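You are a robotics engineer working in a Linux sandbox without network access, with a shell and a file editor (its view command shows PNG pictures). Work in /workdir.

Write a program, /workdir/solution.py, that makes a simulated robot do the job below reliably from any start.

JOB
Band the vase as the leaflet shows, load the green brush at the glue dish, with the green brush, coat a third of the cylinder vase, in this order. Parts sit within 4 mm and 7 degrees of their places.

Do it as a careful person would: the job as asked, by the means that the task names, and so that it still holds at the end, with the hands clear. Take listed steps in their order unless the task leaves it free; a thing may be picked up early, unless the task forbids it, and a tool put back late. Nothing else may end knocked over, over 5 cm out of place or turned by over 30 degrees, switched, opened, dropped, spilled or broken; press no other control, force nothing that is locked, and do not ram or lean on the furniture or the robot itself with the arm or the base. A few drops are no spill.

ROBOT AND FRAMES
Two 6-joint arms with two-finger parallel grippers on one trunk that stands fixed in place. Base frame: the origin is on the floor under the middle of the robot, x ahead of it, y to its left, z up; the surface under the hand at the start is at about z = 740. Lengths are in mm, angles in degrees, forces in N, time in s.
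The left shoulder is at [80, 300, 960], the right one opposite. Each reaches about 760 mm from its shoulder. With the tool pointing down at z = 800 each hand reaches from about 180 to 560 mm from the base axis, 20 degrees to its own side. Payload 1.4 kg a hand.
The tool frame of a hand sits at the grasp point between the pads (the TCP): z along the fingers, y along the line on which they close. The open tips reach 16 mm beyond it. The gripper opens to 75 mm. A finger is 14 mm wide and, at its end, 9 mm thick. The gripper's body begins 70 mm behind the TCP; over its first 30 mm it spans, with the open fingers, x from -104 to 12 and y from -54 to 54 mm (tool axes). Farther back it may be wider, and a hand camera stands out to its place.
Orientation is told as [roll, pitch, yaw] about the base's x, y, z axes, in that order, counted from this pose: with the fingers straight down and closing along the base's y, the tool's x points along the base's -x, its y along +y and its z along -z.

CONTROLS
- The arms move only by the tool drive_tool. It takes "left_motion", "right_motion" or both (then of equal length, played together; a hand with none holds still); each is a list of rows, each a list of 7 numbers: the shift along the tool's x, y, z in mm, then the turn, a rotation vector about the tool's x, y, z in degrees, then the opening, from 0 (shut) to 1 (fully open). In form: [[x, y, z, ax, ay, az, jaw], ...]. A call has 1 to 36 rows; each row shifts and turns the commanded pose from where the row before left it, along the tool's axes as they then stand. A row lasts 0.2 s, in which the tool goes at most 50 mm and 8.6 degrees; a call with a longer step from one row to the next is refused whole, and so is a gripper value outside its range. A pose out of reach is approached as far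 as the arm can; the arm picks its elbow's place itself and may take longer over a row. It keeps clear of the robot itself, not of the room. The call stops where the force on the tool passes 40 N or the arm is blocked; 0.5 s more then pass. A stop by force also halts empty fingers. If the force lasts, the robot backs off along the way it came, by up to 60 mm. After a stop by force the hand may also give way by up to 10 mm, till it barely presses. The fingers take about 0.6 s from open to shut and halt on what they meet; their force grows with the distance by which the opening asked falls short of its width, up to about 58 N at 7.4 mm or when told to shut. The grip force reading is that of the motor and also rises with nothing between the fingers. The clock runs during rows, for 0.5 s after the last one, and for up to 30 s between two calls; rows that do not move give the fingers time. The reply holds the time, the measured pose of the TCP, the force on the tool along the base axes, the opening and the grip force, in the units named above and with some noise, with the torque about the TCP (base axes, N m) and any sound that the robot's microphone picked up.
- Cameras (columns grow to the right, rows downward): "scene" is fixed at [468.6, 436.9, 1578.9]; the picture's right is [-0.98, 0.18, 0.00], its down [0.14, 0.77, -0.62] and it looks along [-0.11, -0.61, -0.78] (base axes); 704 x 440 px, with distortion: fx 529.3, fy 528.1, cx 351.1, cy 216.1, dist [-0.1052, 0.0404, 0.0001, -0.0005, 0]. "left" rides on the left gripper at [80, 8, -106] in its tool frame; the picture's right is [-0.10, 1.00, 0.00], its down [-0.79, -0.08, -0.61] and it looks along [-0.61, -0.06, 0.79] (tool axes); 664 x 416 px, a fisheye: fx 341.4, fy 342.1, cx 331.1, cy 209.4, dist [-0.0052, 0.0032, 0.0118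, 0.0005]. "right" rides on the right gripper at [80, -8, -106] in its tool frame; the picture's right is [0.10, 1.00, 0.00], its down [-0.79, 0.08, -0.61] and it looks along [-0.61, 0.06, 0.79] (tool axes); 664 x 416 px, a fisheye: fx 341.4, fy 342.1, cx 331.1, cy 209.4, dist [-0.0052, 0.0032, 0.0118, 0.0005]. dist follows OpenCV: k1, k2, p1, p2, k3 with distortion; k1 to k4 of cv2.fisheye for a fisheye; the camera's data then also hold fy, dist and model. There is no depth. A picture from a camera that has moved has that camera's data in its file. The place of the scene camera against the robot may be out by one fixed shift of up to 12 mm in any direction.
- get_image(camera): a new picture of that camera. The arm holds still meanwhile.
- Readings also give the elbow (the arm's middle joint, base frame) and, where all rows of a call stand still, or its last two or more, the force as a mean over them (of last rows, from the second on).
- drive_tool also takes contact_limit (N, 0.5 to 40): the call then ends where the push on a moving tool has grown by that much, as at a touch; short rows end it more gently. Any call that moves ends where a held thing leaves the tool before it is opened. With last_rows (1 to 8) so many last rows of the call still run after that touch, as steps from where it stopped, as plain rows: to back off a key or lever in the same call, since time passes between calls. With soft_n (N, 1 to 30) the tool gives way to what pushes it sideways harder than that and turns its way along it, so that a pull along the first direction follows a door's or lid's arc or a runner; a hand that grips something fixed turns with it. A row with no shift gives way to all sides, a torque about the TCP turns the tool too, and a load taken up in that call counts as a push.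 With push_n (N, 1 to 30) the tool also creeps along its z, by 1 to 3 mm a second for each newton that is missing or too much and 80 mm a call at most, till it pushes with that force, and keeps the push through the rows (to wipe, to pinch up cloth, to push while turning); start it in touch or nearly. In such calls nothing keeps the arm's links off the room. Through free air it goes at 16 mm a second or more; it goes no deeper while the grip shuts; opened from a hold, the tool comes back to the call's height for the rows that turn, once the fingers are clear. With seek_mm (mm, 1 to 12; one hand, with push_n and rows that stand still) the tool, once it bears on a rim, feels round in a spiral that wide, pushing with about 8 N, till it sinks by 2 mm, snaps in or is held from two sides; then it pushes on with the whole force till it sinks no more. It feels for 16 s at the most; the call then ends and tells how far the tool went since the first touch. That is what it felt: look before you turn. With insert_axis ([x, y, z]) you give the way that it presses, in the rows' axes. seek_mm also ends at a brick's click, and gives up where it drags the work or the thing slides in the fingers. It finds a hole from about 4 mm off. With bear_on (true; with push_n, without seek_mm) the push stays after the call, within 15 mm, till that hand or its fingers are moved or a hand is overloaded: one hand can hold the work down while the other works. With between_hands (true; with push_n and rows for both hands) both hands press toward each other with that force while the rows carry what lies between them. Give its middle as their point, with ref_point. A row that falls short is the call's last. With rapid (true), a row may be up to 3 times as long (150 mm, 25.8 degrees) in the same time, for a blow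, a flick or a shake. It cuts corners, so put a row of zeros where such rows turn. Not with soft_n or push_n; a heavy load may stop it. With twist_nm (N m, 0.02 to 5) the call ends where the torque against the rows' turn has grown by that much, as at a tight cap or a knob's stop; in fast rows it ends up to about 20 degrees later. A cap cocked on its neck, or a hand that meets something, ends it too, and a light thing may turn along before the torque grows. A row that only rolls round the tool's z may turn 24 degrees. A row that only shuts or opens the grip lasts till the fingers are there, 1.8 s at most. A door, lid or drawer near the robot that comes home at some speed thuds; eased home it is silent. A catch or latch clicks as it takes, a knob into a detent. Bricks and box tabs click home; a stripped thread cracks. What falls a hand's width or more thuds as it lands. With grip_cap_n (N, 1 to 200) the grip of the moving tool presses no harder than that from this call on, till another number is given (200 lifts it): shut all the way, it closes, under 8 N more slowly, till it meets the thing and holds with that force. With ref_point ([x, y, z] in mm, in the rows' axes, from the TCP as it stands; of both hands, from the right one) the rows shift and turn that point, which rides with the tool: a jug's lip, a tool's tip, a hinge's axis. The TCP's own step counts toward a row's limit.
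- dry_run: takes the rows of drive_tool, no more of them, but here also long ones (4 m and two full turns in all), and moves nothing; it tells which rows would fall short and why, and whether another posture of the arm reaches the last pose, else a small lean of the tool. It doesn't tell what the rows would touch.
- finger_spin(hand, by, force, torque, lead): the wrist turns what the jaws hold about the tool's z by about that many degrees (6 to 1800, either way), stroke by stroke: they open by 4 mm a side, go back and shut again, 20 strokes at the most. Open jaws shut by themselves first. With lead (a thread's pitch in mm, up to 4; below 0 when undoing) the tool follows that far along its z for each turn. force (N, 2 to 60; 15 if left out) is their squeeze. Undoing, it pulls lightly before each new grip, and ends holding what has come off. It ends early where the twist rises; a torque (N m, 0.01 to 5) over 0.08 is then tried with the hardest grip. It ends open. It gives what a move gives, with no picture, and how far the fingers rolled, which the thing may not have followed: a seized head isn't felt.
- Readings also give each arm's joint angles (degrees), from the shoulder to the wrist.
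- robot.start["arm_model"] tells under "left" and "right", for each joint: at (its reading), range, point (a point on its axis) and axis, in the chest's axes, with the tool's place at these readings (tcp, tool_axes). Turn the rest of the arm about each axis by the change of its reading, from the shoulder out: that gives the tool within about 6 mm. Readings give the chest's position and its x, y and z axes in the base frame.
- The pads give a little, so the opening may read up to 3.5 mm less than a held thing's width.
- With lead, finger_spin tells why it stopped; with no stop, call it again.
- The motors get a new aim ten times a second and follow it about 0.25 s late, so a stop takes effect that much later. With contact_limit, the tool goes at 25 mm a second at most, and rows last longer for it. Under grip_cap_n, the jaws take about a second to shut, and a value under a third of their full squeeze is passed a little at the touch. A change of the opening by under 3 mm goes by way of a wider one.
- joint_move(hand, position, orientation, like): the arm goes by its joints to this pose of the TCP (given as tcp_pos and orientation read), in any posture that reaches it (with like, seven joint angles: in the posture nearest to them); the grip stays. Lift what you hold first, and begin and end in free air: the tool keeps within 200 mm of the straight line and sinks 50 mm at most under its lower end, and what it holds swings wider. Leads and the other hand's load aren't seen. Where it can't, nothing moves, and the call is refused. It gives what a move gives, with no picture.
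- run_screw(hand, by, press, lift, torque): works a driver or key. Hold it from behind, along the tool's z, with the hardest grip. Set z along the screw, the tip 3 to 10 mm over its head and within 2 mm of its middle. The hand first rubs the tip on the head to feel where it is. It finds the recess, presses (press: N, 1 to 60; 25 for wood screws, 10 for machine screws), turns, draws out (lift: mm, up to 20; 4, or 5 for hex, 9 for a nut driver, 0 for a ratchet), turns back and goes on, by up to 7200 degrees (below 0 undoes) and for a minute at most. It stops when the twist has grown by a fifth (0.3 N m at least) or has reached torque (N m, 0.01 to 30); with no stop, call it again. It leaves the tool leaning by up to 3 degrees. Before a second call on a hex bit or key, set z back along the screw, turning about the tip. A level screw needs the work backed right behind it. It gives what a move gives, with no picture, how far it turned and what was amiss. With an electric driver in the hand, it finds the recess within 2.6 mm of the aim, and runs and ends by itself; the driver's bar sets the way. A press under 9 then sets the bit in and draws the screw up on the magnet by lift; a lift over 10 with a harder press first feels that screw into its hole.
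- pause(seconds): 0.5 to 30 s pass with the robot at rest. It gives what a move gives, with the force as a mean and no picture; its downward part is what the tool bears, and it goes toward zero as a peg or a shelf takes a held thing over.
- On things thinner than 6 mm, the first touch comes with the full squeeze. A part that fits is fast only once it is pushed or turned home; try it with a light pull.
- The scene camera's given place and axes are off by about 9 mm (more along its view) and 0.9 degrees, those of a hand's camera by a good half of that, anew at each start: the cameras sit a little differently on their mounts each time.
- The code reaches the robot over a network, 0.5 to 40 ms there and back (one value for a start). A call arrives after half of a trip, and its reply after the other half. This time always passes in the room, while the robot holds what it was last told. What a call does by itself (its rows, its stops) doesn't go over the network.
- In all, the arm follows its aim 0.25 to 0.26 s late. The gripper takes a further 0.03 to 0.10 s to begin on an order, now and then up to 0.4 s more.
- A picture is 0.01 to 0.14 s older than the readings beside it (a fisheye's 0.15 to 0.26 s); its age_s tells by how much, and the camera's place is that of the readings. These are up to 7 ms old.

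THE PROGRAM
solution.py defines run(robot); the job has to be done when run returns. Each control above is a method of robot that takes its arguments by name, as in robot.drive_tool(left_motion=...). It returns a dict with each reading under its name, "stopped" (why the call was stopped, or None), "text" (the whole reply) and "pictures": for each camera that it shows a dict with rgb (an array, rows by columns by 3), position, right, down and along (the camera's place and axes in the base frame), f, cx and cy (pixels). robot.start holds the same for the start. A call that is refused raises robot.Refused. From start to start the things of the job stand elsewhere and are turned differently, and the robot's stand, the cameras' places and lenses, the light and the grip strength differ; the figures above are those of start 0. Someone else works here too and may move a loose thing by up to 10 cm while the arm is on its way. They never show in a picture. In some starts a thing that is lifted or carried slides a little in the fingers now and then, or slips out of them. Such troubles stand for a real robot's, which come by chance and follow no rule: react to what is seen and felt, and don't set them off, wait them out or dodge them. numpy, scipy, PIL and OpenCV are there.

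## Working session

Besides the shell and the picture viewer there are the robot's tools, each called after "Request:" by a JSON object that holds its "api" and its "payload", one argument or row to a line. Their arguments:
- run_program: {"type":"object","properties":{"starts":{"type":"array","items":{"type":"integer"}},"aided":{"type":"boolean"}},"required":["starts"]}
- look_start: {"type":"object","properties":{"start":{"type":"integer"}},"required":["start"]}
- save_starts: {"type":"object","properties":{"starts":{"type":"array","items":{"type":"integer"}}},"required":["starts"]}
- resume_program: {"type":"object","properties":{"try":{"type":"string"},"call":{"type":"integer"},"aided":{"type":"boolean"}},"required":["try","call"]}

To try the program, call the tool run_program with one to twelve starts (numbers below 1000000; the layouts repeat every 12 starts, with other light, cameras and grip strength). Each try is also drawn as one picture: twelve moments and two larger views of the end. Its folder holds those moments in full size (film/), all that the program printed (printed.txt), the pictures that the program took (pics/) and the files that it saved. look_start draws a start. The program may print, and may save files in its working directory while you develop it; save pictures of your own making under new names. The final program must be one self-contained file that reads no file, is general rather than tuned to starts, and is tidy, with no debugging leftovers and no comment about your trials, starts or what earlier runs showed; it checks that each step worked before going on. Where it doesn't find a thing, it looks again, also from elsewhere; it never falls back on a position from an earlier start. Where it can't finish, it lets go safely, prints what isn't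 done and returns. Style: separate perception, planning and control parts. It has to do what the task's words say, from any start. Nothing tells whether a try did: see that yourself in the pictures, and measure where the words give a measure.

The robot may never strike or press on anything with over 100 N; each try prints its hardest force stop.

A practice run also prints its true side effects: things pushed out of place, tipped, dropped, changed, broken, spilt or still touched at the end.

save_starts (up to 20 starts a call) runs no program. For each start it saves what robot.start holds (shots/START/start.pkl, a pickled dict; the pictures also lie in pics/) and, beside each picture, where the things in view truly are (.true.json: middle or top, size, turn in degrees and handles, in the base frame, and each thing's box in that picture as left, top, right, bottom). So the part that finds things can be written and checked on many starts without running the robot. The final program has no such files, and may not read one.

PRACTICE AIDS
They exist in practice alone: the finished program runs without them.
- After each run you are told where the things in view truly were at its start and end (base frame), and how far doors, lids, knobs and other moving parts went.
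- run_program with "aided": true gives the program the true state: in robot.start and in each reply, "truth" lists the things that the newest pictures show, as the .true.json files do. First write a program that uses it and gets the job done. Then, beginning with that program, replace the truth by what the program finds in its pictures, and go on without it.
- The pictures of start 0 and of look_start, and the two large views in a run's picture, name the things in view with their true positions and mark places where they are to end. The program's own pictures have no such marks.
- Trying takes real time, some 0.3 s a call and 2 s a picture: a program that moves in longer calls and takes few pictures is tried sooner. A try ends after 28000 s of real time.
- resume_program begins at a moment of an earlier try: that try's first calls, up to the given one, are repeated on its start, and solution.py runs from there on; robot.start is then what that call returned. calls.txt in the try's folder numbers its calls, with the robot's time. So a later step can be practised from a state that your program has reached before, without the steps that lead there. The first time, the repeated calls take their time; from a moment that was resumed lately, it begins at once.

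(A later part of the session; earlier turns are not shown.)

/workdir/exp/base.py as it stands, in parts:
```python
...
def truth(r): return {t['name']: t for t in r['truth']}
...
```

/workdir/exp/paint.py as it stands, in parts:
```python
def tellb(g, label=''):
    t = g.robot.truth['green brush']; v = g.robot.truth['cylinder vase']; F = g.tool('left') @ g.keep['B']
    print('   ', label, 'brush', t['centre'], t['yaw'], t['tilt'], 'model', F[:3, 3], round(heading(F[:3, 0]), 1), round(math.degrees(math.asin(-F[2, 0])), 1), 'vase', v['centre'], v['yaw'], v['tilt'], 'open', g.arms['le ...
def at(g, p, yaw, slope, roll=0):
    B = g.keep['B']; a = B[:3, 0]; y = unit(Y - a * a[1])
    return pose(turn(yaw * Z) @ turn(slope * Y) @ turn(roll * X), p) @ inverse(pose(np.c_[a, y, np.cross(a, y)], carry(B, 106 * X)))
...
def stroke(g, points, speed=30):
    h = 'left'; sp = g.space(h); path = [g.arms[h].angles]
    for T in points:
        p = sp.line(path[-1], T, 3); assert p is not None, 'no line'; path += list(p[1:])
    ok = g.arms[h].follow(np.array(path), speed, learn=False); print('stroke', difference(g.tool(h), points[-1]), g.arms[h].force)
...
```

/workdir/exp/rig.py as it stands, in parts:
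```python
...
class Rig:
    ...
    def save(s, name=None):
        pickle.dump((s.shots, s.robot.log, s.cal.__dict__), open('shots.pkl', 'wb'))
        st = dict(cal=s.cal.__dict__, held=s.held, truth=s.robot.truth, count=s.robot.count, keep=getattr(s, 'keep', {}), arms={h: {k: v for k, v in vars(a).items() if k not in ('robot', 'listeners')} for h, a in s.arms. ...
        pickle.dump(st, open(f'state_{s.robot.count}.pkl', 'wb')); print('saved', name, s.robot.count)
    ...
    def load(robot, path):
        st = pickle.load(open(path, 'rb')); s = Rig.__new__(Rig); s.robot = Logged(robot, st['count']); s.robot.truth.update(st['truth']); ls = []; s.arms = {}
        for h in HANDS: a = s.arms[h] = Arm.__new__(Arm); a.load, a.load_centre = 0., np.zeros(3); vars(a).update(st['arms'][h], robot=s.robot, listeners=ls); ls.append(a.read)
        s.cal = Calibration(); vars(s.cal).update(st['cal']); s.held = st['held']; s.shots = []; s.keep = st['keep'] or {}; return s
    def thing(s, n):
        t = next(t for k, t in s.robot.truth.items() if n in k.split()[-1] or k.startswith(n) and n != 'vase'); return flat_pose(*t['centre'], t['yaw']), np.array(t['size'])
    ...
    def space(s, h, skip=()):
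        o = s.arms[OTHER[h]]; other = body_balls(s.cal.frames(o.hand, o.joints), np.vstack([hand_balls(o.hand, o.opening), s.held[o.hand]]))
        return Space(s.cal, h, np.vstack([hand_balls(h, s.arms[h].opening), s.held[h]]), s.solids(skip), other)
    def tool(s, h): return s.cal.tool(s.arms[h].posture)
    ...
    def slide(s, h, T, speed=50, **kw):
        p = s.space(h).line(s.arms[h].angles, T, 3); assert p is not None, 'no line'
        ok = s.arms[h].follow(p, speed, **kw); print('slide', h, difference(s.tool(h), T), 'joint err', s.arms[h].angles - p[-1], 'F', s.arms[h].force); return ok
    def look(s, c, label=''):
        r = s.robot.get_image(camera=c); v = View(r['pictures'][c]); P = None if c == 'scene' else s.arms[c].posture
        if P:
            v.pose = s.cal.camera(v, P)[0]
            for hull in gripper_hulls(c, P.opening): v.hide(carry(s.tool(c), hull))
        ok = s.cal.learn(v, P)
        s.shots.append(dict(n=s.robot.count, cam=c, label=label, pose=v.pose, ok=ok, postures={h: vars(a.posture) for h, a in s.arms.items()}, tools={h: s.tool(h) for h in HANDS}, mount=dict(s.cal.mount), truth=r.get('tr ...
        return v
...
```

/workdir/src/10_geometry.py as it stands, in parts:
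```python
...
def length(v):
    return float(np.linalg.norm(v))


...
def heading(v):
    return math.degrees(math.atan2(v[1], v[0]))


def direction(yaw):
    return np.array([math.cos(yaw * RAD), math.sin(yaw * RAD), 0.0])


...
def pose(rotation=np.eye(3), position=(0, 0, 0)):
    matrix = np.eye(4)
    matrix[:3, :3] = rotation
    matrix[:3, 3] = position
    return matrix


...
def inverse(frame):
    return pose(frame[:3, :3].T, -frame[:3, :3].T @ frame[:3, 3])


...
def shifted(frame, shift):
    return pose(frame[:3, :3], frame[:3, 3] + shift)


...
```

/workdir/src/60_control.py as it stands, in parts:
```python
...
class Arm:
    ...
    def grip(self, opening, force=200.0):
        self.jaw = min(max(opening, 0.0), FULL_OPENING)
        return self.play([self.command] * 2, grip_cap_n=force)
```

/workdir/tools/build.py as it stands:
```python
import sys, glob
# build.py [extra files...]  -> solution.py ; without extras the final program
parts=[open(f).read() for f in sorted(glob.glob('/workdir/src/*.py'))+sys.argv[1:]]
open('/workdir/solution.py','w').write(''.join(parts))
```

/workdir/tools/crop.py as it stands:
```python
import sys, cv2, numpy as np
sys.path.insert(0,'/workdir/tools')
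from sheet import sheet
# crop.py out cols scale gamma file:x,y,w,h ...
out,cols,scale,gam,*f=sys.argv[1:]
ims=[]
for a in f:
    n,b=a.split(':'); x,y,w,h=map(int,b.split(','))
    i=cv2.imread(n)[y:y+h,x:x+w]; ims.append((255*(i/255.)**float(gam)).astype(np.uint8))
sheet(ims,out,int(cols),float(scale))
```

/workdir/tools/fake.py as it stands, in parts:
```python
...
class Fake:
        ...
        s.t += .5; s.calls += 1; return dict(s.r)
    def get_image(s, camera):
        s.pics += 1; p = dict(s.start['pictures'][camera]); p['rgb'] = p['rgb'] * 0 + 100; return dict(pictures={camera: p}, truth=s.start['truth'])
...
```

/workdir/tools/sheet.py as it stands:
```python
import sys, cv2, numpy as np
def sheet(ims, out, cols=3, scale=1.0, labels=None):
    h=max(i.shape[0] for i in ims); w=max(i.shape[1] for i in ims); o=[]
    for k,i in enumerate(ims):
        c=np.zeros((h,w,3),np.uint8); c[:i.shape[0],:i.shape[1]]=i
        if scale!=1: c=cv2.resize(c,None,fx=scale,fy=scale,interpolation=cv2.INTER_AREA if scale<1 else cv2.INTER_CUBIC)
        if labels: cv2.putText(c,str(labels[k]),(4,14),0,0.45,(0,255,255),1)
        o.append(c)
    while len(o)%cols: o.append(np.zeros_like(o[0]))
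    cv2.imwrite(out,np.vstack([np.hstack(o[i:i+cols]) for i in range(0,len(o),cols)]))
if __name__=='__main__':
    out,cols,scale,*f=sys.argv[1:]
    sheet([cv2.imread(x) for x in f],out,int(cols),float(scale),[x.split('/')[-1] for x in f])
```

```bash
cd /workdir && sed -i 's/    def get_image(s, camera):/    def pause(s, seconds): s.t += seconds; return dict(s.r)\n    def get_image(s, camera):/' tools/fake.py && python tools/fake.py 9 runs/017_start9/state_145.pkl 2>&1 | grep -v brush | tail -40
```

```text
go left [-1.02  0.16 -1.14 -0.05  0.07  0.25] joint err [-0.25 -0.1   0.33 -0.23 -0.4  -0.32]
look 154 left ready False
saved ready 154
stroke [ 0.96 -1.63  1.04 -0.17 -0.11  0.12] [-0.5  0.2  0. ]
look 157 right A pressed False
stroke [ 0.54 -0.27  2.53 -0.09 -0.23 -0.2 ] [-0.5  0.2  0. ]
look 159 right A up False
stroke [-0.92  0.93 -1.39  0.14  0.29 -0.08] [-0.5  0.2  0. ]
slide left [-0.18  0.37 -0.51  0.06 -0.08 -0.2 ] joint err [ 0.09 -0.05  0.16 -0.11  0.2   0.23] F [-0.5  0.2  0. ]
look 162 left A False
stroke [ 0.68 -1.12 -0.25  0.07  0.18  0.12] [-0.5  0.2  0. ]
stroke [ 0.37 -1.02  2.82 -0.19 -0.12  0.11] [-0.5  0.2  0. ]
look 165 right B up False
stroke [-0.6   0.87 -0.79  0.25  0.08 -0.19] [-0.5  0.2  0. ]
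look 167 right B down False
stroke [-0.75  0.74 -1.16  0.24  0.14 -0.19] [-0.5  0.2  0. ]
slide left [ 0.45 -0.9   2.13 -0.12 -0.06  0.12] joint err [-0.12 -0.02 -0.4   0.28 -0.19 -0.15] F [-0.5  0.2  0. ]
look 170 left B False
stroke [ 0.67 -0.12 -1.19  0.3   0.02 -0.24] [-0.5  0.2  0. ]
stroke [ 0.63  0.01  1.72 -0.01 -0.24 -0.25] [-0.5  0.2  0. ]
look 173 right C up False
stroke [-0.79  1.42 -1.74  0.31  0.09 -0.24] [-0.5  0.2  0. ]
look 175 right C down False
stroke [-0.98  1.2  -2.21  0.28  0.22  0.06] [-0.5  0.2  0. ]
slide left [ 0.51 -0.14  1.04  0.03 -0.15 -0.26] joint err [ 0.14 -0.01 -0.19  0.14  0.29  0.3 ] F [-0.5  0.2  0. ]
look 178 left C False
stroke [-0.02 -0.38 -0.93  0.36 -0.09 -0.07] [-0.5  0.2  0. ]
stroke [ 0.15  0.05  1.5  -0.12 -0.08 -0.13] [-0.5  0.2  0. ]
look 181 right D up False
stroke [-0.63  0.53 -1.18 -0.01 -0.03  0.19] [-0.5  0.2  0. ]
slide left [-0.73  0.53 -1.75 -0.1   0.26  0.06] joint err [ 0.07 -0.01  0.36 -0.25  0.14 -0.22] F [-0.5  0.2  0. ]
look 184 left D False
stroke [-0.16  0.47 -0.14  0.04 -0.12 -0.2 ] [-0.5  0.2  0. ]
look 186 left E False
stroke [ 0.35 -0.46  1.76 -0.19 -0.02  0.07] [-0.5  0.2  0. ]
slide left [-0.35  0.25 -0.83 -0.05  0.12  0.03] joint err [ 0.03 -0.    0.17 -0.12  0.07 -0.1 ] F [-0.5  0.2  0. ]
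look 189 left E False
look 190 scene  False
saved end 190
time 107.20000000000087 calls 26 pics 18
```

Request:
{"api": "resume_program", "payload": {
  "try": "017_start9",
  "call": 145,
  "aided": true
}}

```text
start 9: the program ran to its end; ended at 316 s after 45 calls; force stops 0; side effects: dressed collar is still touched; dressed brush is still touched; picture: runs/018_start9/film.png
truly, at the start (base frame, mm): glass pedestal middle [512.0, -98.0, 780.0], turned 177.0 degrees; cylinder vase middle [573.0, 2.0, 820.0], turned -138.0 degrees; wide rhinestone band middle [317.0, -116.0, 758.0], turned -41.0 degrees; lipped rhinestone band middle [392.0, -202.0, 756.0], turned -46.0 degrees; green brush middle [449.0, 5.0, 771.0], turned -138.0 degrees; glue dish middle [734.0, 169.0, 753.0], turned -82.0 degrees; vase project board middle [493.0, -62.0, 756.0], turned -138.0 degrees; vase leaflet middle [688.0, -264.0, 873.0], turned -145.0 degrees
truly, at the end (base frame, mm): glass pedestal middle [440.0, -128.0, 780.0], turned -180.0 degrees; cylinder vase middle [441.0, -127.0, 871.0], turned -143.0 degrees; wide rhinestone band middle [440.0, -128.0, 822.0], turned -50.0 degrees; lipped rhinestone band middle [441.0, -126.0, 941.0], turned -77.0 degrees; green brush middle [323.0, 2.0, 925.0], turned -50.0 degrees; glue dish middle [737.0, 168.0, 753.0], turned -82.0 degrees; vase project board middle [494.0, -62.0, 756.0], turned -138.0 degrees; vase leaflet middle [688.0, -264.0, 873.0], turned -145.0 degrees
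-0.2   0.18 -0.08] [ 1.4 -1.2  0. ]
slide left [ 0.05  0.97 -2.2   0.26  0.28  0.03] joint err [0.17 0.21 0.11 0.06 0.13 0.06] F [-0.6 -1.5 -0.6]
look 162 left A True
stroke [ 0.74 -0.78  4.14 -0.5  -0.38 -0.04] [-1.4  0.9  0.1]
stroke [ 2.18  4.49 -3.83  0.65  0.    1.05] [ 0.1 -0.2 -1.5]
look 165 right B up True
    B up brush [394.0, -39.0, 946.0] -47.0 88 model [391.8  -42.43 946.9 ] -47.2 20.5 vase [440.0, -129.0, 871.0] -141.0 0 open 7.0
stroke [ 2.25  2.3  -0.33  0.05 -0.38  0.84] [ 1.8  0.1 -1.1]
look 167 right B down True
    B down brush [383.0, -31.0, 926.0] -48.0 87 model [381.91 -33.84 926.17] -47.5 19.8 vase [440.0, -129.0, 871.0] -141.0 0 open 7.0
stroke [-0.85  0.36 -0.04 -0.1  -0.14  0.12] [0.3 0.  0.2]
slide left [-0.64 -1.35  0.79 -0.61 -0.41 -0.32] joint err [-0.11 -0.2   0.52 -1.05  0.25 -0.02] F [ 0.   0.2 -0.8]
look 170 left B True
stroke [ 0.87 -1.05  3.39 -0.35 -0.21  0.15] [-0.6  0.  -0.2]
stroke [-13.32  -4.08 -10.42   0.54   2.45  -2.7 ] [-1.8 -0.1 -1.7]
look 173 right C up True
    C up brush [361.0, -63.0, 939.0] -53.0 85 model [362.99 -61.72 938.62] -51.7 22.0 vase [441.0, -127.0, 871.0] -143.0 1 open 7.0
stroke [-10.02  -4.43  -5.33  -0.02   1.71  -2.38] [-0.1 -1.4 -0.2]
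look 175 right C down True
    C down brush [355.0, -52.0, 921.0] -53.0 85 model [356.99 -50.92 919.71] -51.3 21.1 vase [441.0, -127.0, 871.0] -144.0 1 open 7.0
stroke [ 0.29 -0.36 -0.21 -0.06  0.3   0.07] [0.6 0.  0. ]
slide left [ 0.69  0.17  0.12 -0.1  -0.02  0.32] joint err [ 0.01  0.04  0.02 -0.15 -0.25 -0.2 ] F [ 0.3 -1.2  0.4]
look 178 left C True
stroke [-1.31  0.28  1.9  -0.36  0.1   0.03] [0.4 1.  0.3]
stroke [-2.94  1.87 -3.39  0.72  0.75  0.03] [ 1.1 -1.  -1. ]
look 181 right D up True
    D up brush [374.0, -57.0, 972.0] -48.0 133 model [375.74 -57.45 975.68] -48.5 46.0 vase [441.0, -127.0, 871.0] -143.0 1 open 7.0
stroke [-1.21 -0.25 -0.81 -0.04  0.39  0.15] [ 1.6 -0.7  0.8]
slide left [-1.17  0.22 -0.51  0.03  0.15  0.02] joint err [-0.13 -0.16  0.13  0.15 -0.09 -0.15] F [ 0.2 -0.7  0. ]
look 184 left D True
stroke [ 2.14 -2.99  3.17 -0.91 -0.78 -0.1 ] [ 1.1 -1.4 -0.4]
look 186 left E True
     brush [325.0, 1.0, 826.0] -50.0 86 model [323.31   2.56 824.06] -48.5 43.7 vase [441.0, -127.0, 871.0] -143.0 1 open 7.0
stroke [-0.42 -0.66  3.3  -0.59 -0.55 -0.25] [-0.3  0.9 -0.5]
slide left [-1.6   0.47 -1.3   0.05  0.47 -0.11] joint err [ 0.01 -0.1   0.1   0.35  0.26 -0.2 ] F [-0.5 -0.3  0.6]
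look 189 left E True
look 190 scene  True
saved end 190
```

```bash
cd /workdir && head -30 runs/018_start9/printed.txt; ls runs/018_start9/pics | grep png | tr '\n' ' '; python tools/sheet.py viz/a.png 4 0.6 $(ls runs/018_start9/pics/*.png | tail -18)
```

```text
[(90, -30), (-90, -40), (-90, -30)]
go left [-0.87  0.26  0.3   0.07 -0.01  0.49] joint err [-0.14 -0.2   0.28 -0.16 -0.51 -0.39]
look 147 left above dish True
slide left [-0.49 -1.12 -0.85  0.16  0.32 -0.2 ] joint err [-0.12  0.09 -0.22  0.5  -0.01  0.14] F [ 0.4 -0.3  0.3]
look 149 left near False
     brush [670.0, 205.0, 827.0] -31.0 137 model [669.93 206.25 825.77] -30.2 42.4 vase [437.0, -125.0, 871.0] -143.0 0 open 7.0
stroke [ 1.15 -0.26  0.86  0.01 -0.21 -0.31] [ 1.3  0.4 -0.5]
look 151 left stirred False
     brush [672.0, 208.0, 816.0] -31.0 137 model [671.96 206.9  815.93] -30.2 41.8 vase [437.0, -125.0, 871.0] -143.0 0 open 7.0
slide left [ 2.65  0.2   4.01 -0.18 -1.08 -0.08] joint err [ 0.1  -0.13  0.1  -1.06  0.15  0.09] F [ 0.2  0.1 -0.3]
go left [-0.72  1.24 -1.07  0.52  0.1  -0.27] joint err [ 0.08 -0.08 -0.06  0.61  0.15  0.43]
look 154 left ready True
saved ready 154
stroke [-5.47  3.41 -3.31  0.48  0.73 -0.27] [-2.8  2.7  1. ]
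look 157 right A pressed True
    A pressed brush [357.0, -37.0, 891.0] -50.0 87 model [357.21 -38.42 890.59] -48.8 25.8 vase [440.0, -129.0, 870.0] -141.0 0 open 7.0
stroke [ -4.16   3.33 -10.55   1.11   1.64   0.  ] [-0.7  0.2 -0.5]
look 159 right A up True
    A up brush [359.0, -36.0, 946.0] -50.0 87 model [358.2  -37.96 947.22] -48.7 26.9 vase [440.0, -129.0, 871.0] -141.0 0 open 7.0
stroke [ 0.07 -1.18 -0.41 -0.2   0.18 -0.08] [ 1.4 -1.2  0. ]
slide left [ 0.05  0.97 -2.2   0.26  0.28  0.03] joint err [0.17 0.21 0.11 0.06 0.13 0.06] F [-0.6 -1.5 -0.6]
look 162 left A True
stroke [ 0.74 -0.78  4.14 -0.5  -0.38 -0.04] [-1.4  0.9  0.1]
stroke [ 2.18  4.49 -3.83  0.65  0.    1.05] [ 0.1 -0.2 -1.5]
look 165 right B up True
    B up brush [394.0, -39.0, 946.0] -47.0 88 model [391.8  -42.43 946.9 ] -47.2 20.5 vase [440.0, -129.0, 871.0] -141.0 0 open 7.0
stroke [ 2.25  2.3  -0.33  0.05 -0.38  0.84] [ 1.8  0.1 -1.1]
look 167 right B down True
    B down brush [383.0, -31.0, 926.0] -48.0 87 model [381.91 -33.84 926.17] -47.5 19.8 vase [440.0, -129.0, 871.0] -141.0 0 open 7.0
stroke [-0.85  0.36 -0.04 -0.1  -0.14  0.12] [0.3 0.  0.2]
176_left.png 178_left.png 181_left.png 183_left.png 187_left.png 190_right.png 193_right.png 196_left.png 200_right.png 202_right.png 205_left.png 209_right.png 211_right.png 215_left.png 218_right.png 222_left.png 224_left.png 228_left.png 229_scene.png 
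```

View /workdir/viz/a.png

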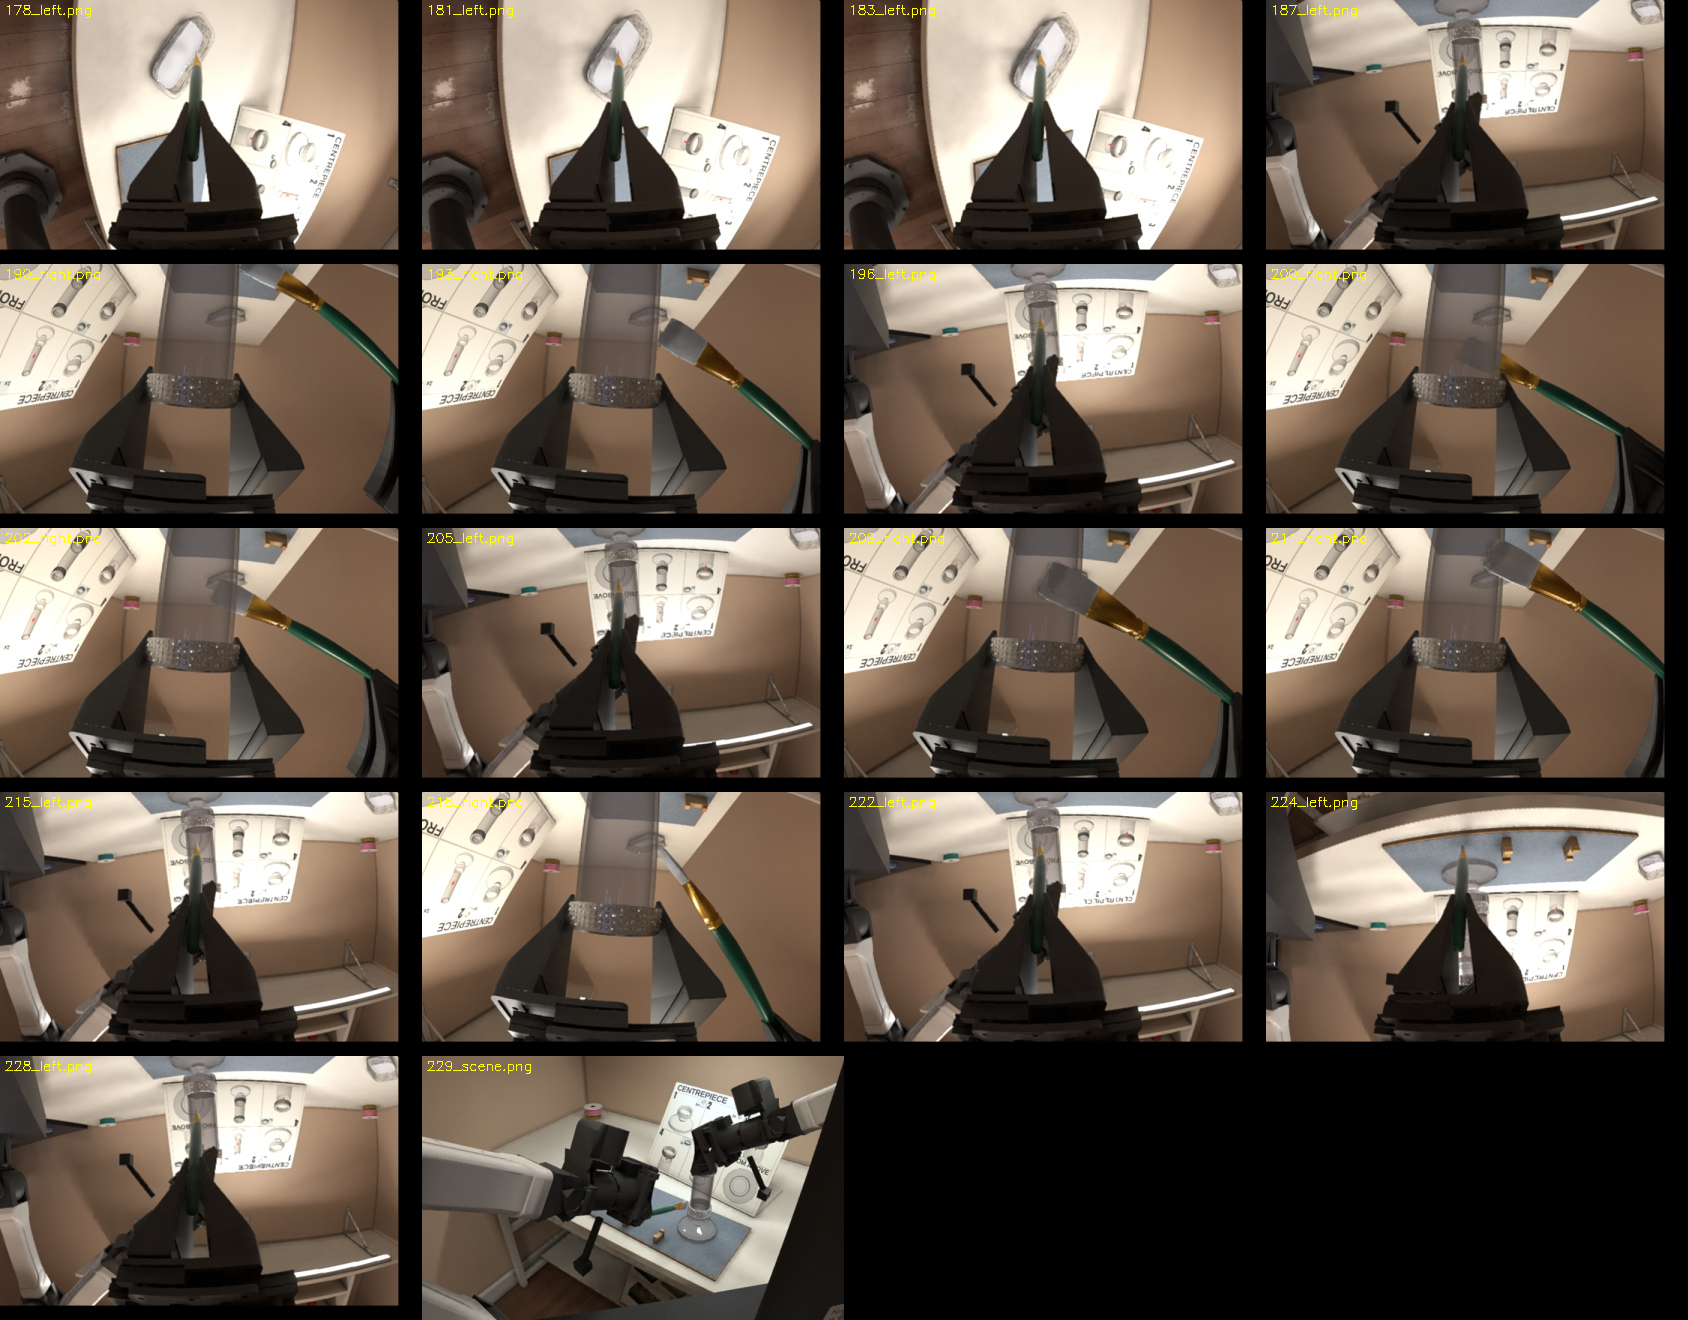

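```bash
cd /workdir && P=runs/018_start9/pics && python tools/crop.py viz/a.png 3 2.6 1.0 $P/187_left.png:240,0,190,220 $P/228_left.png:240,0,190,220 $P/229_scene.png:370,130,190,220 $P/193_right.png:250,0,190,220 $P/218_right.png:250,0,190,220 $P/211_right.png:250,0,190,220
```

```text
(no output)
```

View /workdir/viz/a.png

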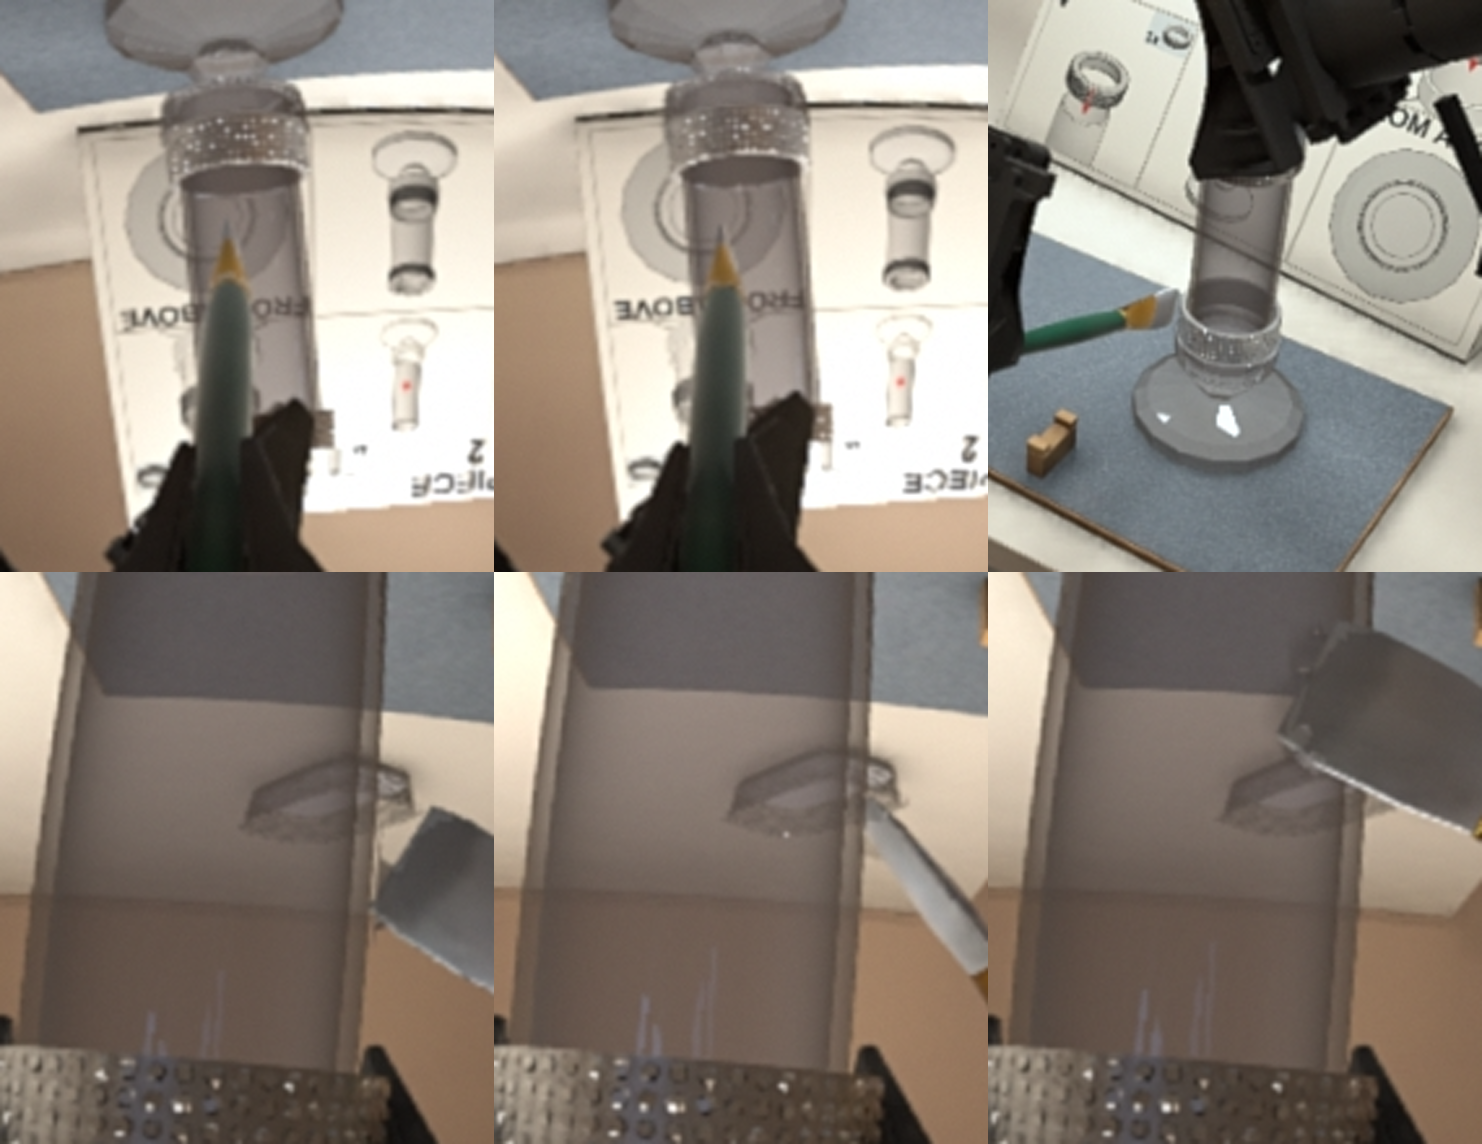

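```bash
cd /workdir && python - <<'E'
import cv2,numpy as np,sys
sys.path.insert(0,'tools')
from sheet import sheet
fs=['runs/017_start9/pics/172_right.png','runs/018_start9/pics/190_right.png','runs/018_start9/pics/218_right.png']
ims=[]
for f in fs:
    i=cv2.imread(f)[0:200,250:420].astype(np.float32); g=cv2.GaussianBlur(i,(0,0),0.8)
    ims.append(np.clip((g-80)*4.5,0,255).astype(np.uint8))
for f in fs:
    i=cv2.imread(f)[0:200,250:420].astype(np.float32).mean(2); g=cv2.GaussianBlur(i,(0,0),1.0); h=g-cv2.blur(g,(25,1))
    ims.append(cv2.cvtColor(np.clip(128+h*25,0,255).astype(np.uint8),cv2.COLOR_GRAY2BGR))
sheet(ims,'viz/a.png',3,2.6)
E
```

```text
(no output)
```

View /workdir/viz/a.png

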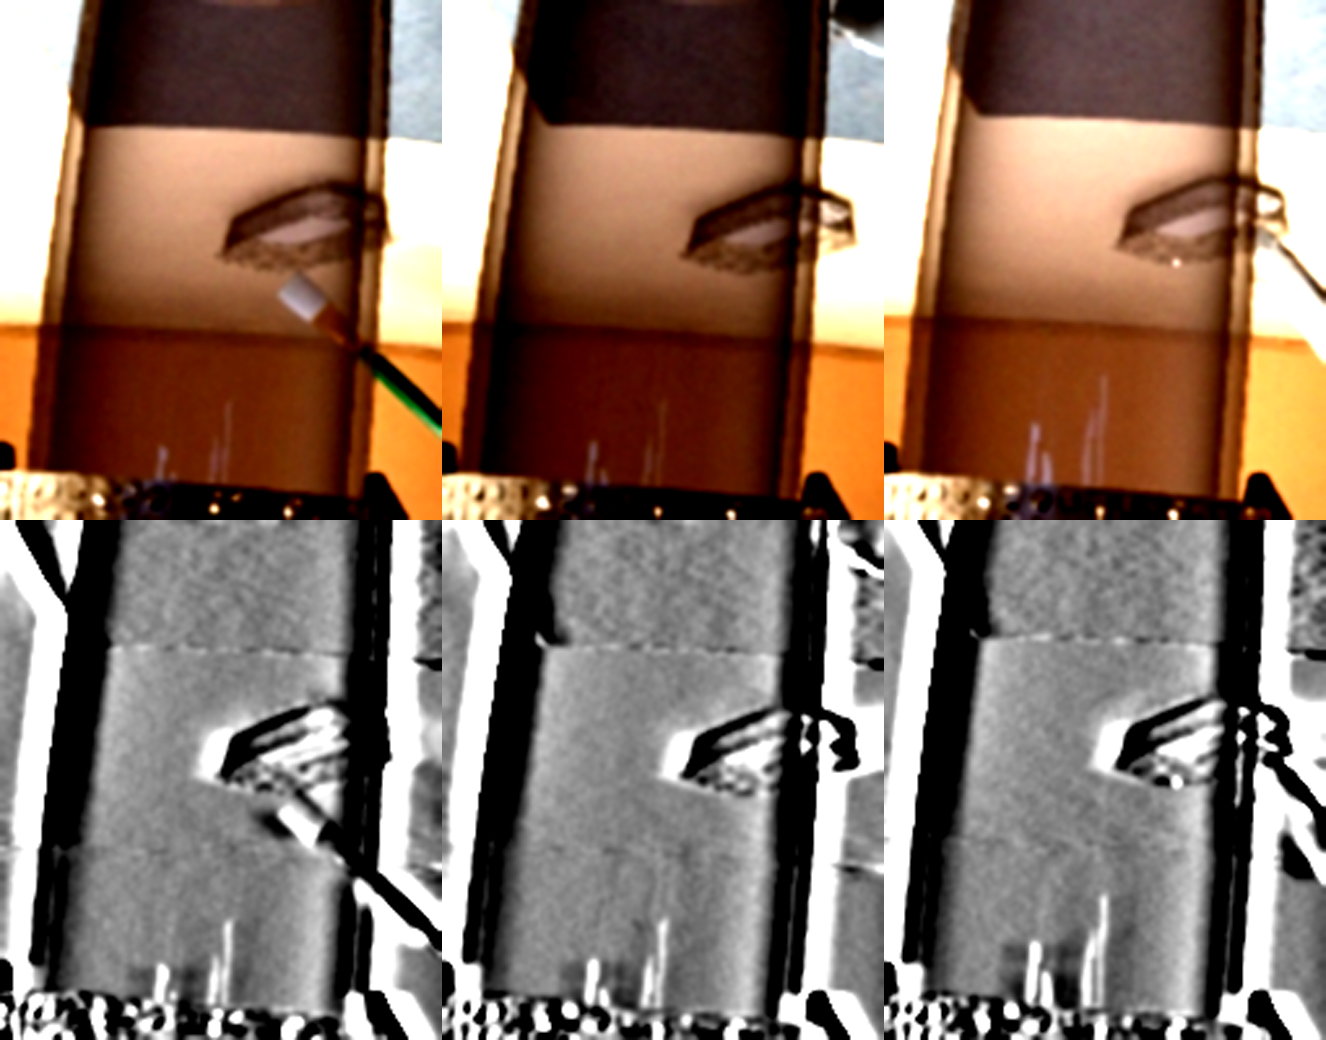

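```bash
cd /workdir && python - <<'E'
import cv2,numpy as np,glob
np.set_printoptions(precision=3,suppress=True)
fs=[f for f in sorted(glob.glob('runs/017_start9/pics/*_right.png'))[-5:]+sorted(glob.glob('runs/018_start9/pics/*_right.png'))]
for f in fs:
    i=cv2.imread(f).astype(float)
    m=lambda x,y,w=10,h=8:np.median(i[y:y+h,x:x+w].reshape(-1,3),0)
    print(f[5:8],f[-13:],'wall',m(285,140)/m(235,150),'felt/wall',m(300,20)/m(235,150),'table',m(290,90)/m(235,150), 'bg',m(235,150))
E
```

```text
017 172_right.png wall [0.835 0.734 0.696] felt/wall [0.953 0.752 0.638] table [1.106 0.936 0.833] bg [ 85. 109. 138.]
017 178_right.png wall [0.839 0.748 0.707] felt/wall [0.966 0.766 0.65 ] table [1.126 0.955 0.843] bg [ 87. 111. 140.]
017 182_right.png wall [0.827 0.748 0.702] felt/wall [0.963 0.767 0.649] table [1.123 0.951 0.84 ] bg [ 81. 103. 131.]
017 187_right.png wall [0.841 0.752 0.712] felt/wall [0.963 0.762 0.652] table [1.134 0.962 0.848] bg [ 82. 105. 132.]
017 192_right.png wall [0.837 0.742 0.701] felt/wall [0.94  0.742 0.634] table [1.096 0.925 0.825] bg [ 83.  106.5 134. ]
018 190_right.png wall [0.827 0.743 0.698] felt/wall [0.975 0.762 0.641] table [1.123 0.966 0.847] bg [ 81. 103. 131.]
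018 193_right.png wall [0.831 0.736 0.707] felt/wall [0.976 0.764 0.647] table [1.133 0.953 0.853] bg [ 83. 106. 133.]
018 200_right.png wall [0.84  0.74  0.706] felt/wall [0.975 0.76  0.649] table [1.136 0.962 0.847] bg [ 81. 104. 131.]
018 202_right.png wall [0.835 0.741 0.701] felt/wall [0.978 0.767 0.646] table [1.132 0.957 0.844] bg [ 91. 116. 147.]
018 209_right.png wall [0.827 0.74  0.697] felt/wall [0.975 0.764 0.644] table [1.123 0.952 0.837] bg [ 81. 104. 132.]
018 211_right.png wall [0.833 0.738 0.699] felt/wall [0.976 0.771 0.643] table [1.113 0.953 0.838] bg [ 84. 107. 136.]
018 218_right.png wall [0.848 0.752 0.709] felt/wall [0.989 0.778 0.655] table [1.12  0.949 0.848] bg [ 92. 117. 148.]
```

```bash
cd /workdir
cat > exp/e13.py <<'E'
def fix(g):
    t = g.robot.truth['green brush']; F = g.tool('left') @ g.keep['B']; e = np.array(t['centre']) - F[:3, 3]
    if length(e) < 12: g.keep['B'] = inverse(g.tool('left')) @ shifted(F, e)
def run(robot):
    g = Rig.load(robot, '/workdir/runs/018_start9/state_190.pkl'); h = 'left'
    try:
        fix(g); V, _ = g.thing('vase'); c = V[:3, 3] * [1, 1, 0]; yaw = heading(c - [60, 300, 0]); u = direction(yaw); w = direction(yaw + 90); sp = g.space(h, ['brush'])
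        home = lambda: at(g, c - 75 * u + 880 * Z, yaw, 25)
        def check(label):
            g.look('right', label); tellb(g, label)
        def back(label):
            g.slide(h, home(), 80); g.look(h, label); fix(g)
        p = lambda r, z, fwd=6: at(g, c - r * w + fwd * u + z * Z, yaw, 10)
        stroke(g, [p(45, 880, -50), p(45, 880)], 60); stroke(g, [p(5, 880)] + [p(5, z) for z in (915, 860) * 6], 140); check('rubbed')
        stroke(g, [p(45, 890, -5), p(45, 890, -50)], 50); back('rubbed')
        t = lambda r, z, s=0: at(g, c - r * u + s * w + z * Z, yaw, 3)
        stroke(g, [t(50, 905), t(0, 905)], 25); g.robot.pause(seconds=1); check('pressed')
        stroke(g, [t(0, z) for z in (870, 925, 870, 915)], 60); check('hard rub'); stroke(g, [t(50, 905)], 40); back('hard')
        r = 'right'; g.arms[r].grip(75); g.slide(r, g.tool(r) @ pose(position=-60 * Z), 60); g.look(r, 'let go'); tellb(g)
        V, _ = g.thing('vase'); c = V[:3, 3] * [1, 1, 0]
        stroke(g, [t(50, 845), t(23, 845), t(23, 915), t(50, 915)], 25); g.look(r, 'free'); tellb(g); back('free'); g.look('scene')
    finally:
        g.save('end')
E
python tools/build.py exp/rig.py exp/paint.py exp/e13.py && python tools/fake.py 9 runs/018_start9/state_190.pkl 2>&1 | grep -v brush | tail -8
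```

```text
saved end 207
Traceback (most recent call last):
  File "/workdir/tools/fake.py", line 29, in <module>
    run(f); print('time', f.t, 'calls', f.calls, 'pics', f.pics)
    ~~~^^^
  File "<string>", line 993, in run
  File "<string>", line 952, in stroke
AssertionError: no line
```

```bash
cd /workdir && sed -i 's/t = lambda r, z, s=0: at(g, c - r \* u + s \* w + z \* Z, yaw, 3)/t = lambda r, z, s=0: at(g, c - r * u + s * w + z * Z, yaw, 14)/' exp/e13.py && python tools/build.py exp/rig.py exp/paint.py exp/e13.py && python tools/fake.py 9 runs/018_start9/state_190.pkl 2>&1 | grep -v brush | tail -4
```

```text
look 212 left free False
look 213 scene  False
saved end 213
time 43.50000000000008 calls 13 pics 9
```

Request:
{"api": "resume_program", "payload": {
  "try": "018_start9",
  "call": 190,
  "aided": true
}}

```text
start 9: the program ran to its end; ended at 362 s after 23 calls; force stops 0; side effects: dressed brush is still touched; picture: runs/019_start9/film.png
truly, at the start (base frame, mm): glass pedestal middle [512.0, -98.0, 780.0], turned 177.0 degrees; cylinder vase middle [573.0, 2.0, 820.0], turned -138.0 degrees; wide rhinestone band middle [317.0, -116.0, 758.0], turned -41.0 degrees; lipped rhinestone band middle [392.0, -202.0, 756.0], turned -46.0 degrees; green brush middle [449.0, 5.0, 771.0], turned -138.0 degrees; glue dish middle [734.0, 169.0, 753.0], turned -82.0 degrees; vase project board middle [493.0, -62.0, 756.0], turned -138.0 degrees; vase leaflet middle [688.0, -264.0, 873.0], turned -145.0 degrees
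truly, at the end (base frame, mm): glass pedestal middle [441.0, -128.0, 780.0], turned 179.0 degrees; cylinder vase middle [440.0, -128.0, 870.0], turned -139.0 degrees; wide rhinestone band middle [441.0, -129.0, 822.0], turned -46.0 degrees; lipped rhinestone band middle [445.0, -134.0, 943.0], turned -77.0 degrees; green brush middle [329.0, -3.0, 938.0], turned -49.0 degrees; glue dish middle [737.0, 168.0, 753.0], turned -82.0 degrees; vase project board middle [494.0, -62.0, 756.0], turned -138.0 degrees; vase leaflet middle [688.0, -264.0, 873.0], turned -145.0 degrees
stroke [-0.19 -0.91  0.93  0.11 -0.11  0.15] [-0.8  0.2  0. ]
stroke [-7.97 -4.36 -4.94  0.52  1.2  -1.83] [-0.6 -1.3 -0.3]
look 193 right rubbed True
    rubbed brush [358.0, -64.0, 873.0] -52.0 85 model [361.86 -62.59 872.06] -50.2 11.2 vase [442.0, -127.0, 871.0] -144.0 1 open 7.0
stroke [-0.31 -1.55 -0.5  -0.14  0.1  -0.02] [-0.1 -0.2 -0.3]
slide left [ 0.64 -0.09  1.46 -0.35 -0.49  0.27] joint err [-0.1  -0.25  0.27 -0.62 -0.39 -0.09] F [ 0.4  0.2 -1.1]
look 196 left rubbed True
stroke [-4.99  3.11 -2.22  0.39  0.57 -0.32] [-6.8  6.   1.5]
look 199 right pressed True
    pressed brush [366.0, -48.0, 932.0] -50.0 85 model [367.05 -47.27 927.64] -48.6 14.7 vase [448.0, -137.0, 873.0] -143.0 11 open 6.8
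stroke [-10.98   5.63 -22.57   2.98   3.52  -1.05] [-2.2  0.8 -2.2]
look 201 right hard rub True
    hard rub brush [359.0, -46.0, 929.0] -51.0 57 model [359.26 -44.28 912.79] -49.5 18.6 vase [447.0, -131.0, 872.0] -139.0 6 open 6.3
stroke [ 0.22  0.1  -2.27  0.45  0.38  0.08] [-0.1  0.  -1.3]
slide left [ 1.24 -0.8   1.67 -0.1  -0.51 -0.01] joint err [-0.06  0.04 -0.1  -0.35 -0.19  0.23] F [ 0.1 -1.4 -0.4]
look 204 left hard True
slide right [ 1.8   0.96  0.53 -0.02 -0.53  0.21] joint err [ 0.08  0.22  0.04 -0.71 -0.   -0.23] F [0.6 0.6 0. ]
look 207 right let go True
     brush [332.0, -3.0, 942.0] -49.0 58 model [328.75  -0.27 927.19] -48.1 24.6 vase [440.0, -128.0, 870.0] -139.0 0 open 6.2
stroke [-1.24 -0.19 -2.57  0.29  0.39 -0.21] [-0.2  0.5 -0.4]
look 210 right free True
     brush [337.0, -15.0, 953.0] -50.0 57 model [336.67 -14.2  937.51] -48.5 14.5 vase [440.0, -128.0, 870.0] -139.0 0 open 6.2
slide left [-0.27 -0.27 -1.35  0.13  0.05  0.05] joint err [-0.15  0.2   0.1  -0.17 -0.2  -0.05] F [ 0.5  0.1 -0.4]
look 212 left free True
look 213 scene  True
saved end 213
```

```bash
cd /workdir && python tools/sheet.py viz/a.png 3 0.85 $(ls runs/019_start9/pics/*.png | tail -9)
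```

```text
(no output)
```

View /workdir/viz/a.png

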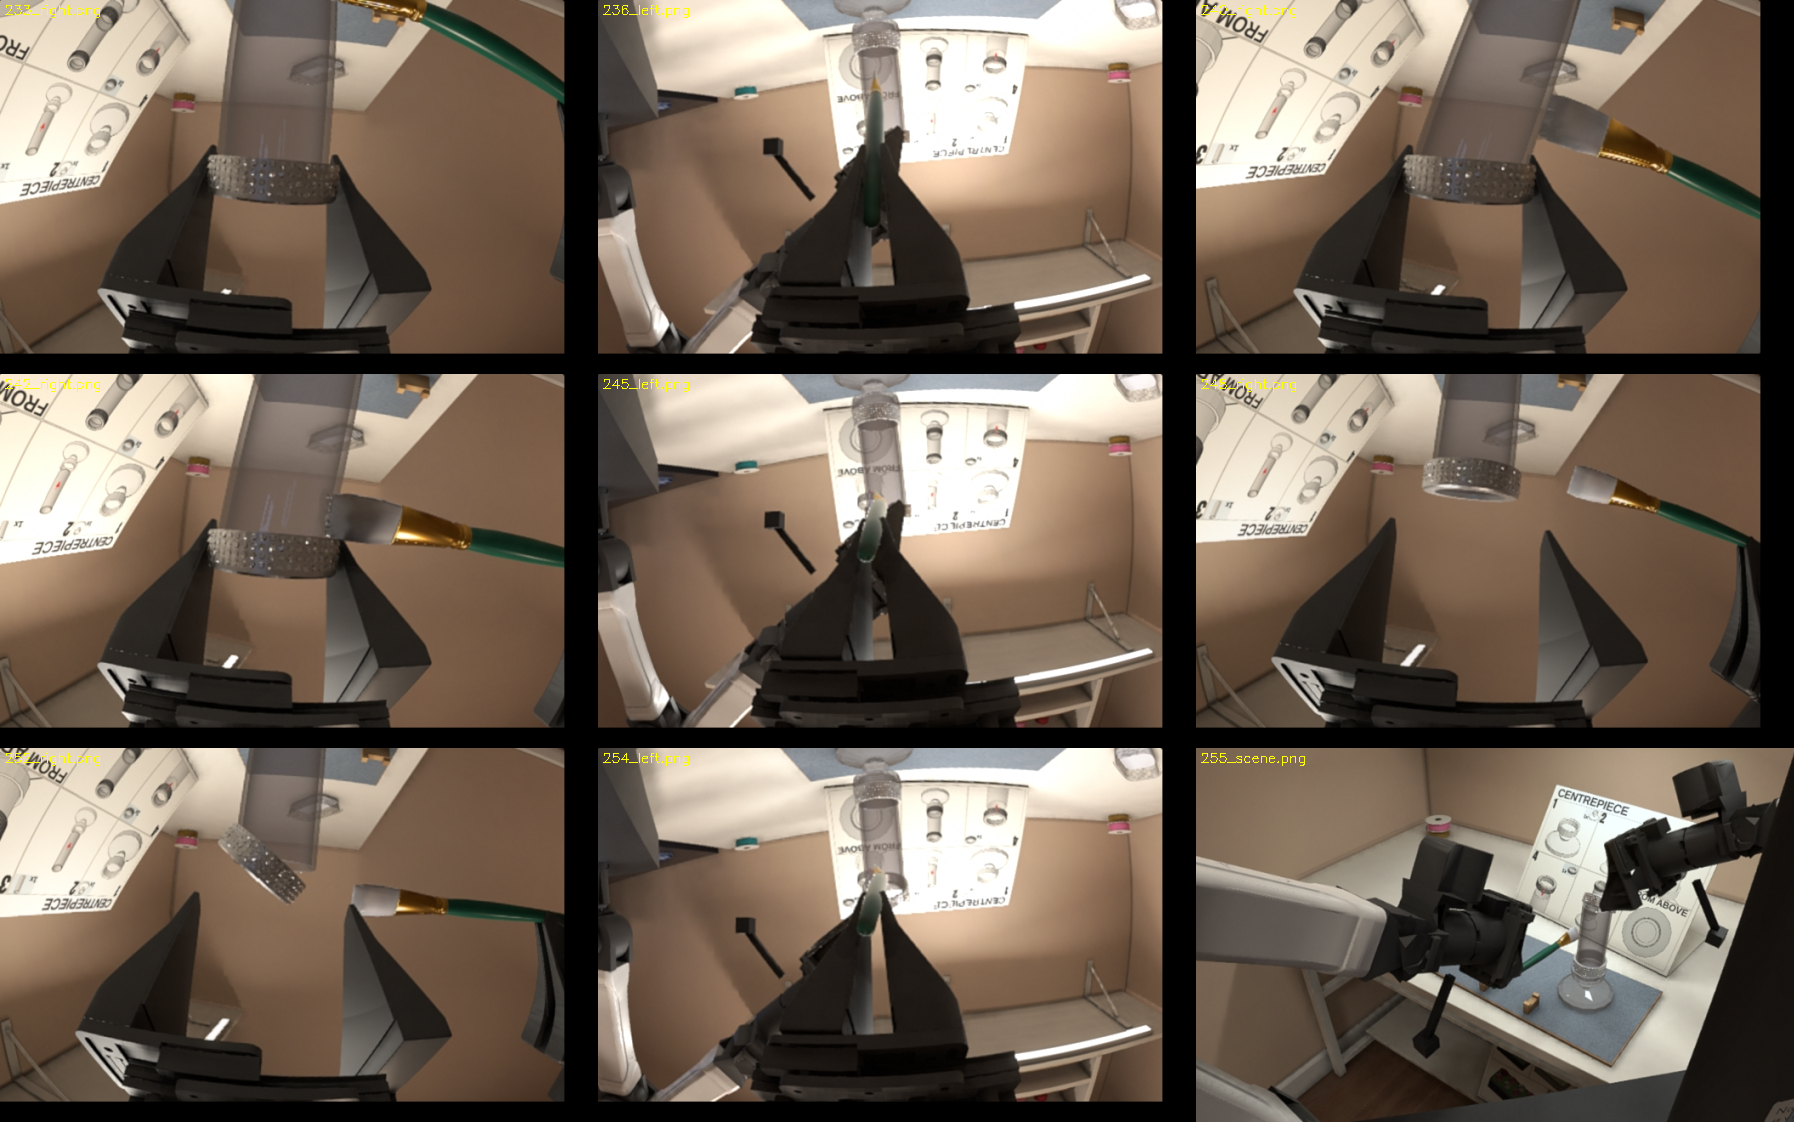

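```bash
cd /workdir && ls runs/019_start9/pics/*.png | tail -9 | tr '\n' ' ' && python tools/crop.py viz/a.png 3 3.2 1.0 runs/017_start9/pics/192_right.png:450,10,150,120 runs/018_start9/pics/193_right.png:380,70,150,120 runs/019_start9/pics/240_right.png:380,80,150,120 runs/019_start9/pics/242_right.png:360,110,150,120 runs/019_start9/pics/248_right.png:410,70,150,120 runs/019_start9/pics/252_right.png:390,120,150,120  runs/017_start9/pics/193_scene.png:350,190,150,120 runs/018_start9/pics/229_scene.png:350,190,150,120 runs/019_start9/pics/255_scene.png:370,170,150,120
```

```text
runs/019_start9/pics/233_right.png runs/019_start9/pics/236_left.png runs/019_start9/pics/240_right.png runs/019_start9/pics/242_right.png runs/019_start9/pics/245_left.png runs/019_start9/pics/248_right.png runs/019_start9/pics/252_right.png runs/019_start9/pics/254_left.png runs/019_start9/pics/255_scene.png 
```

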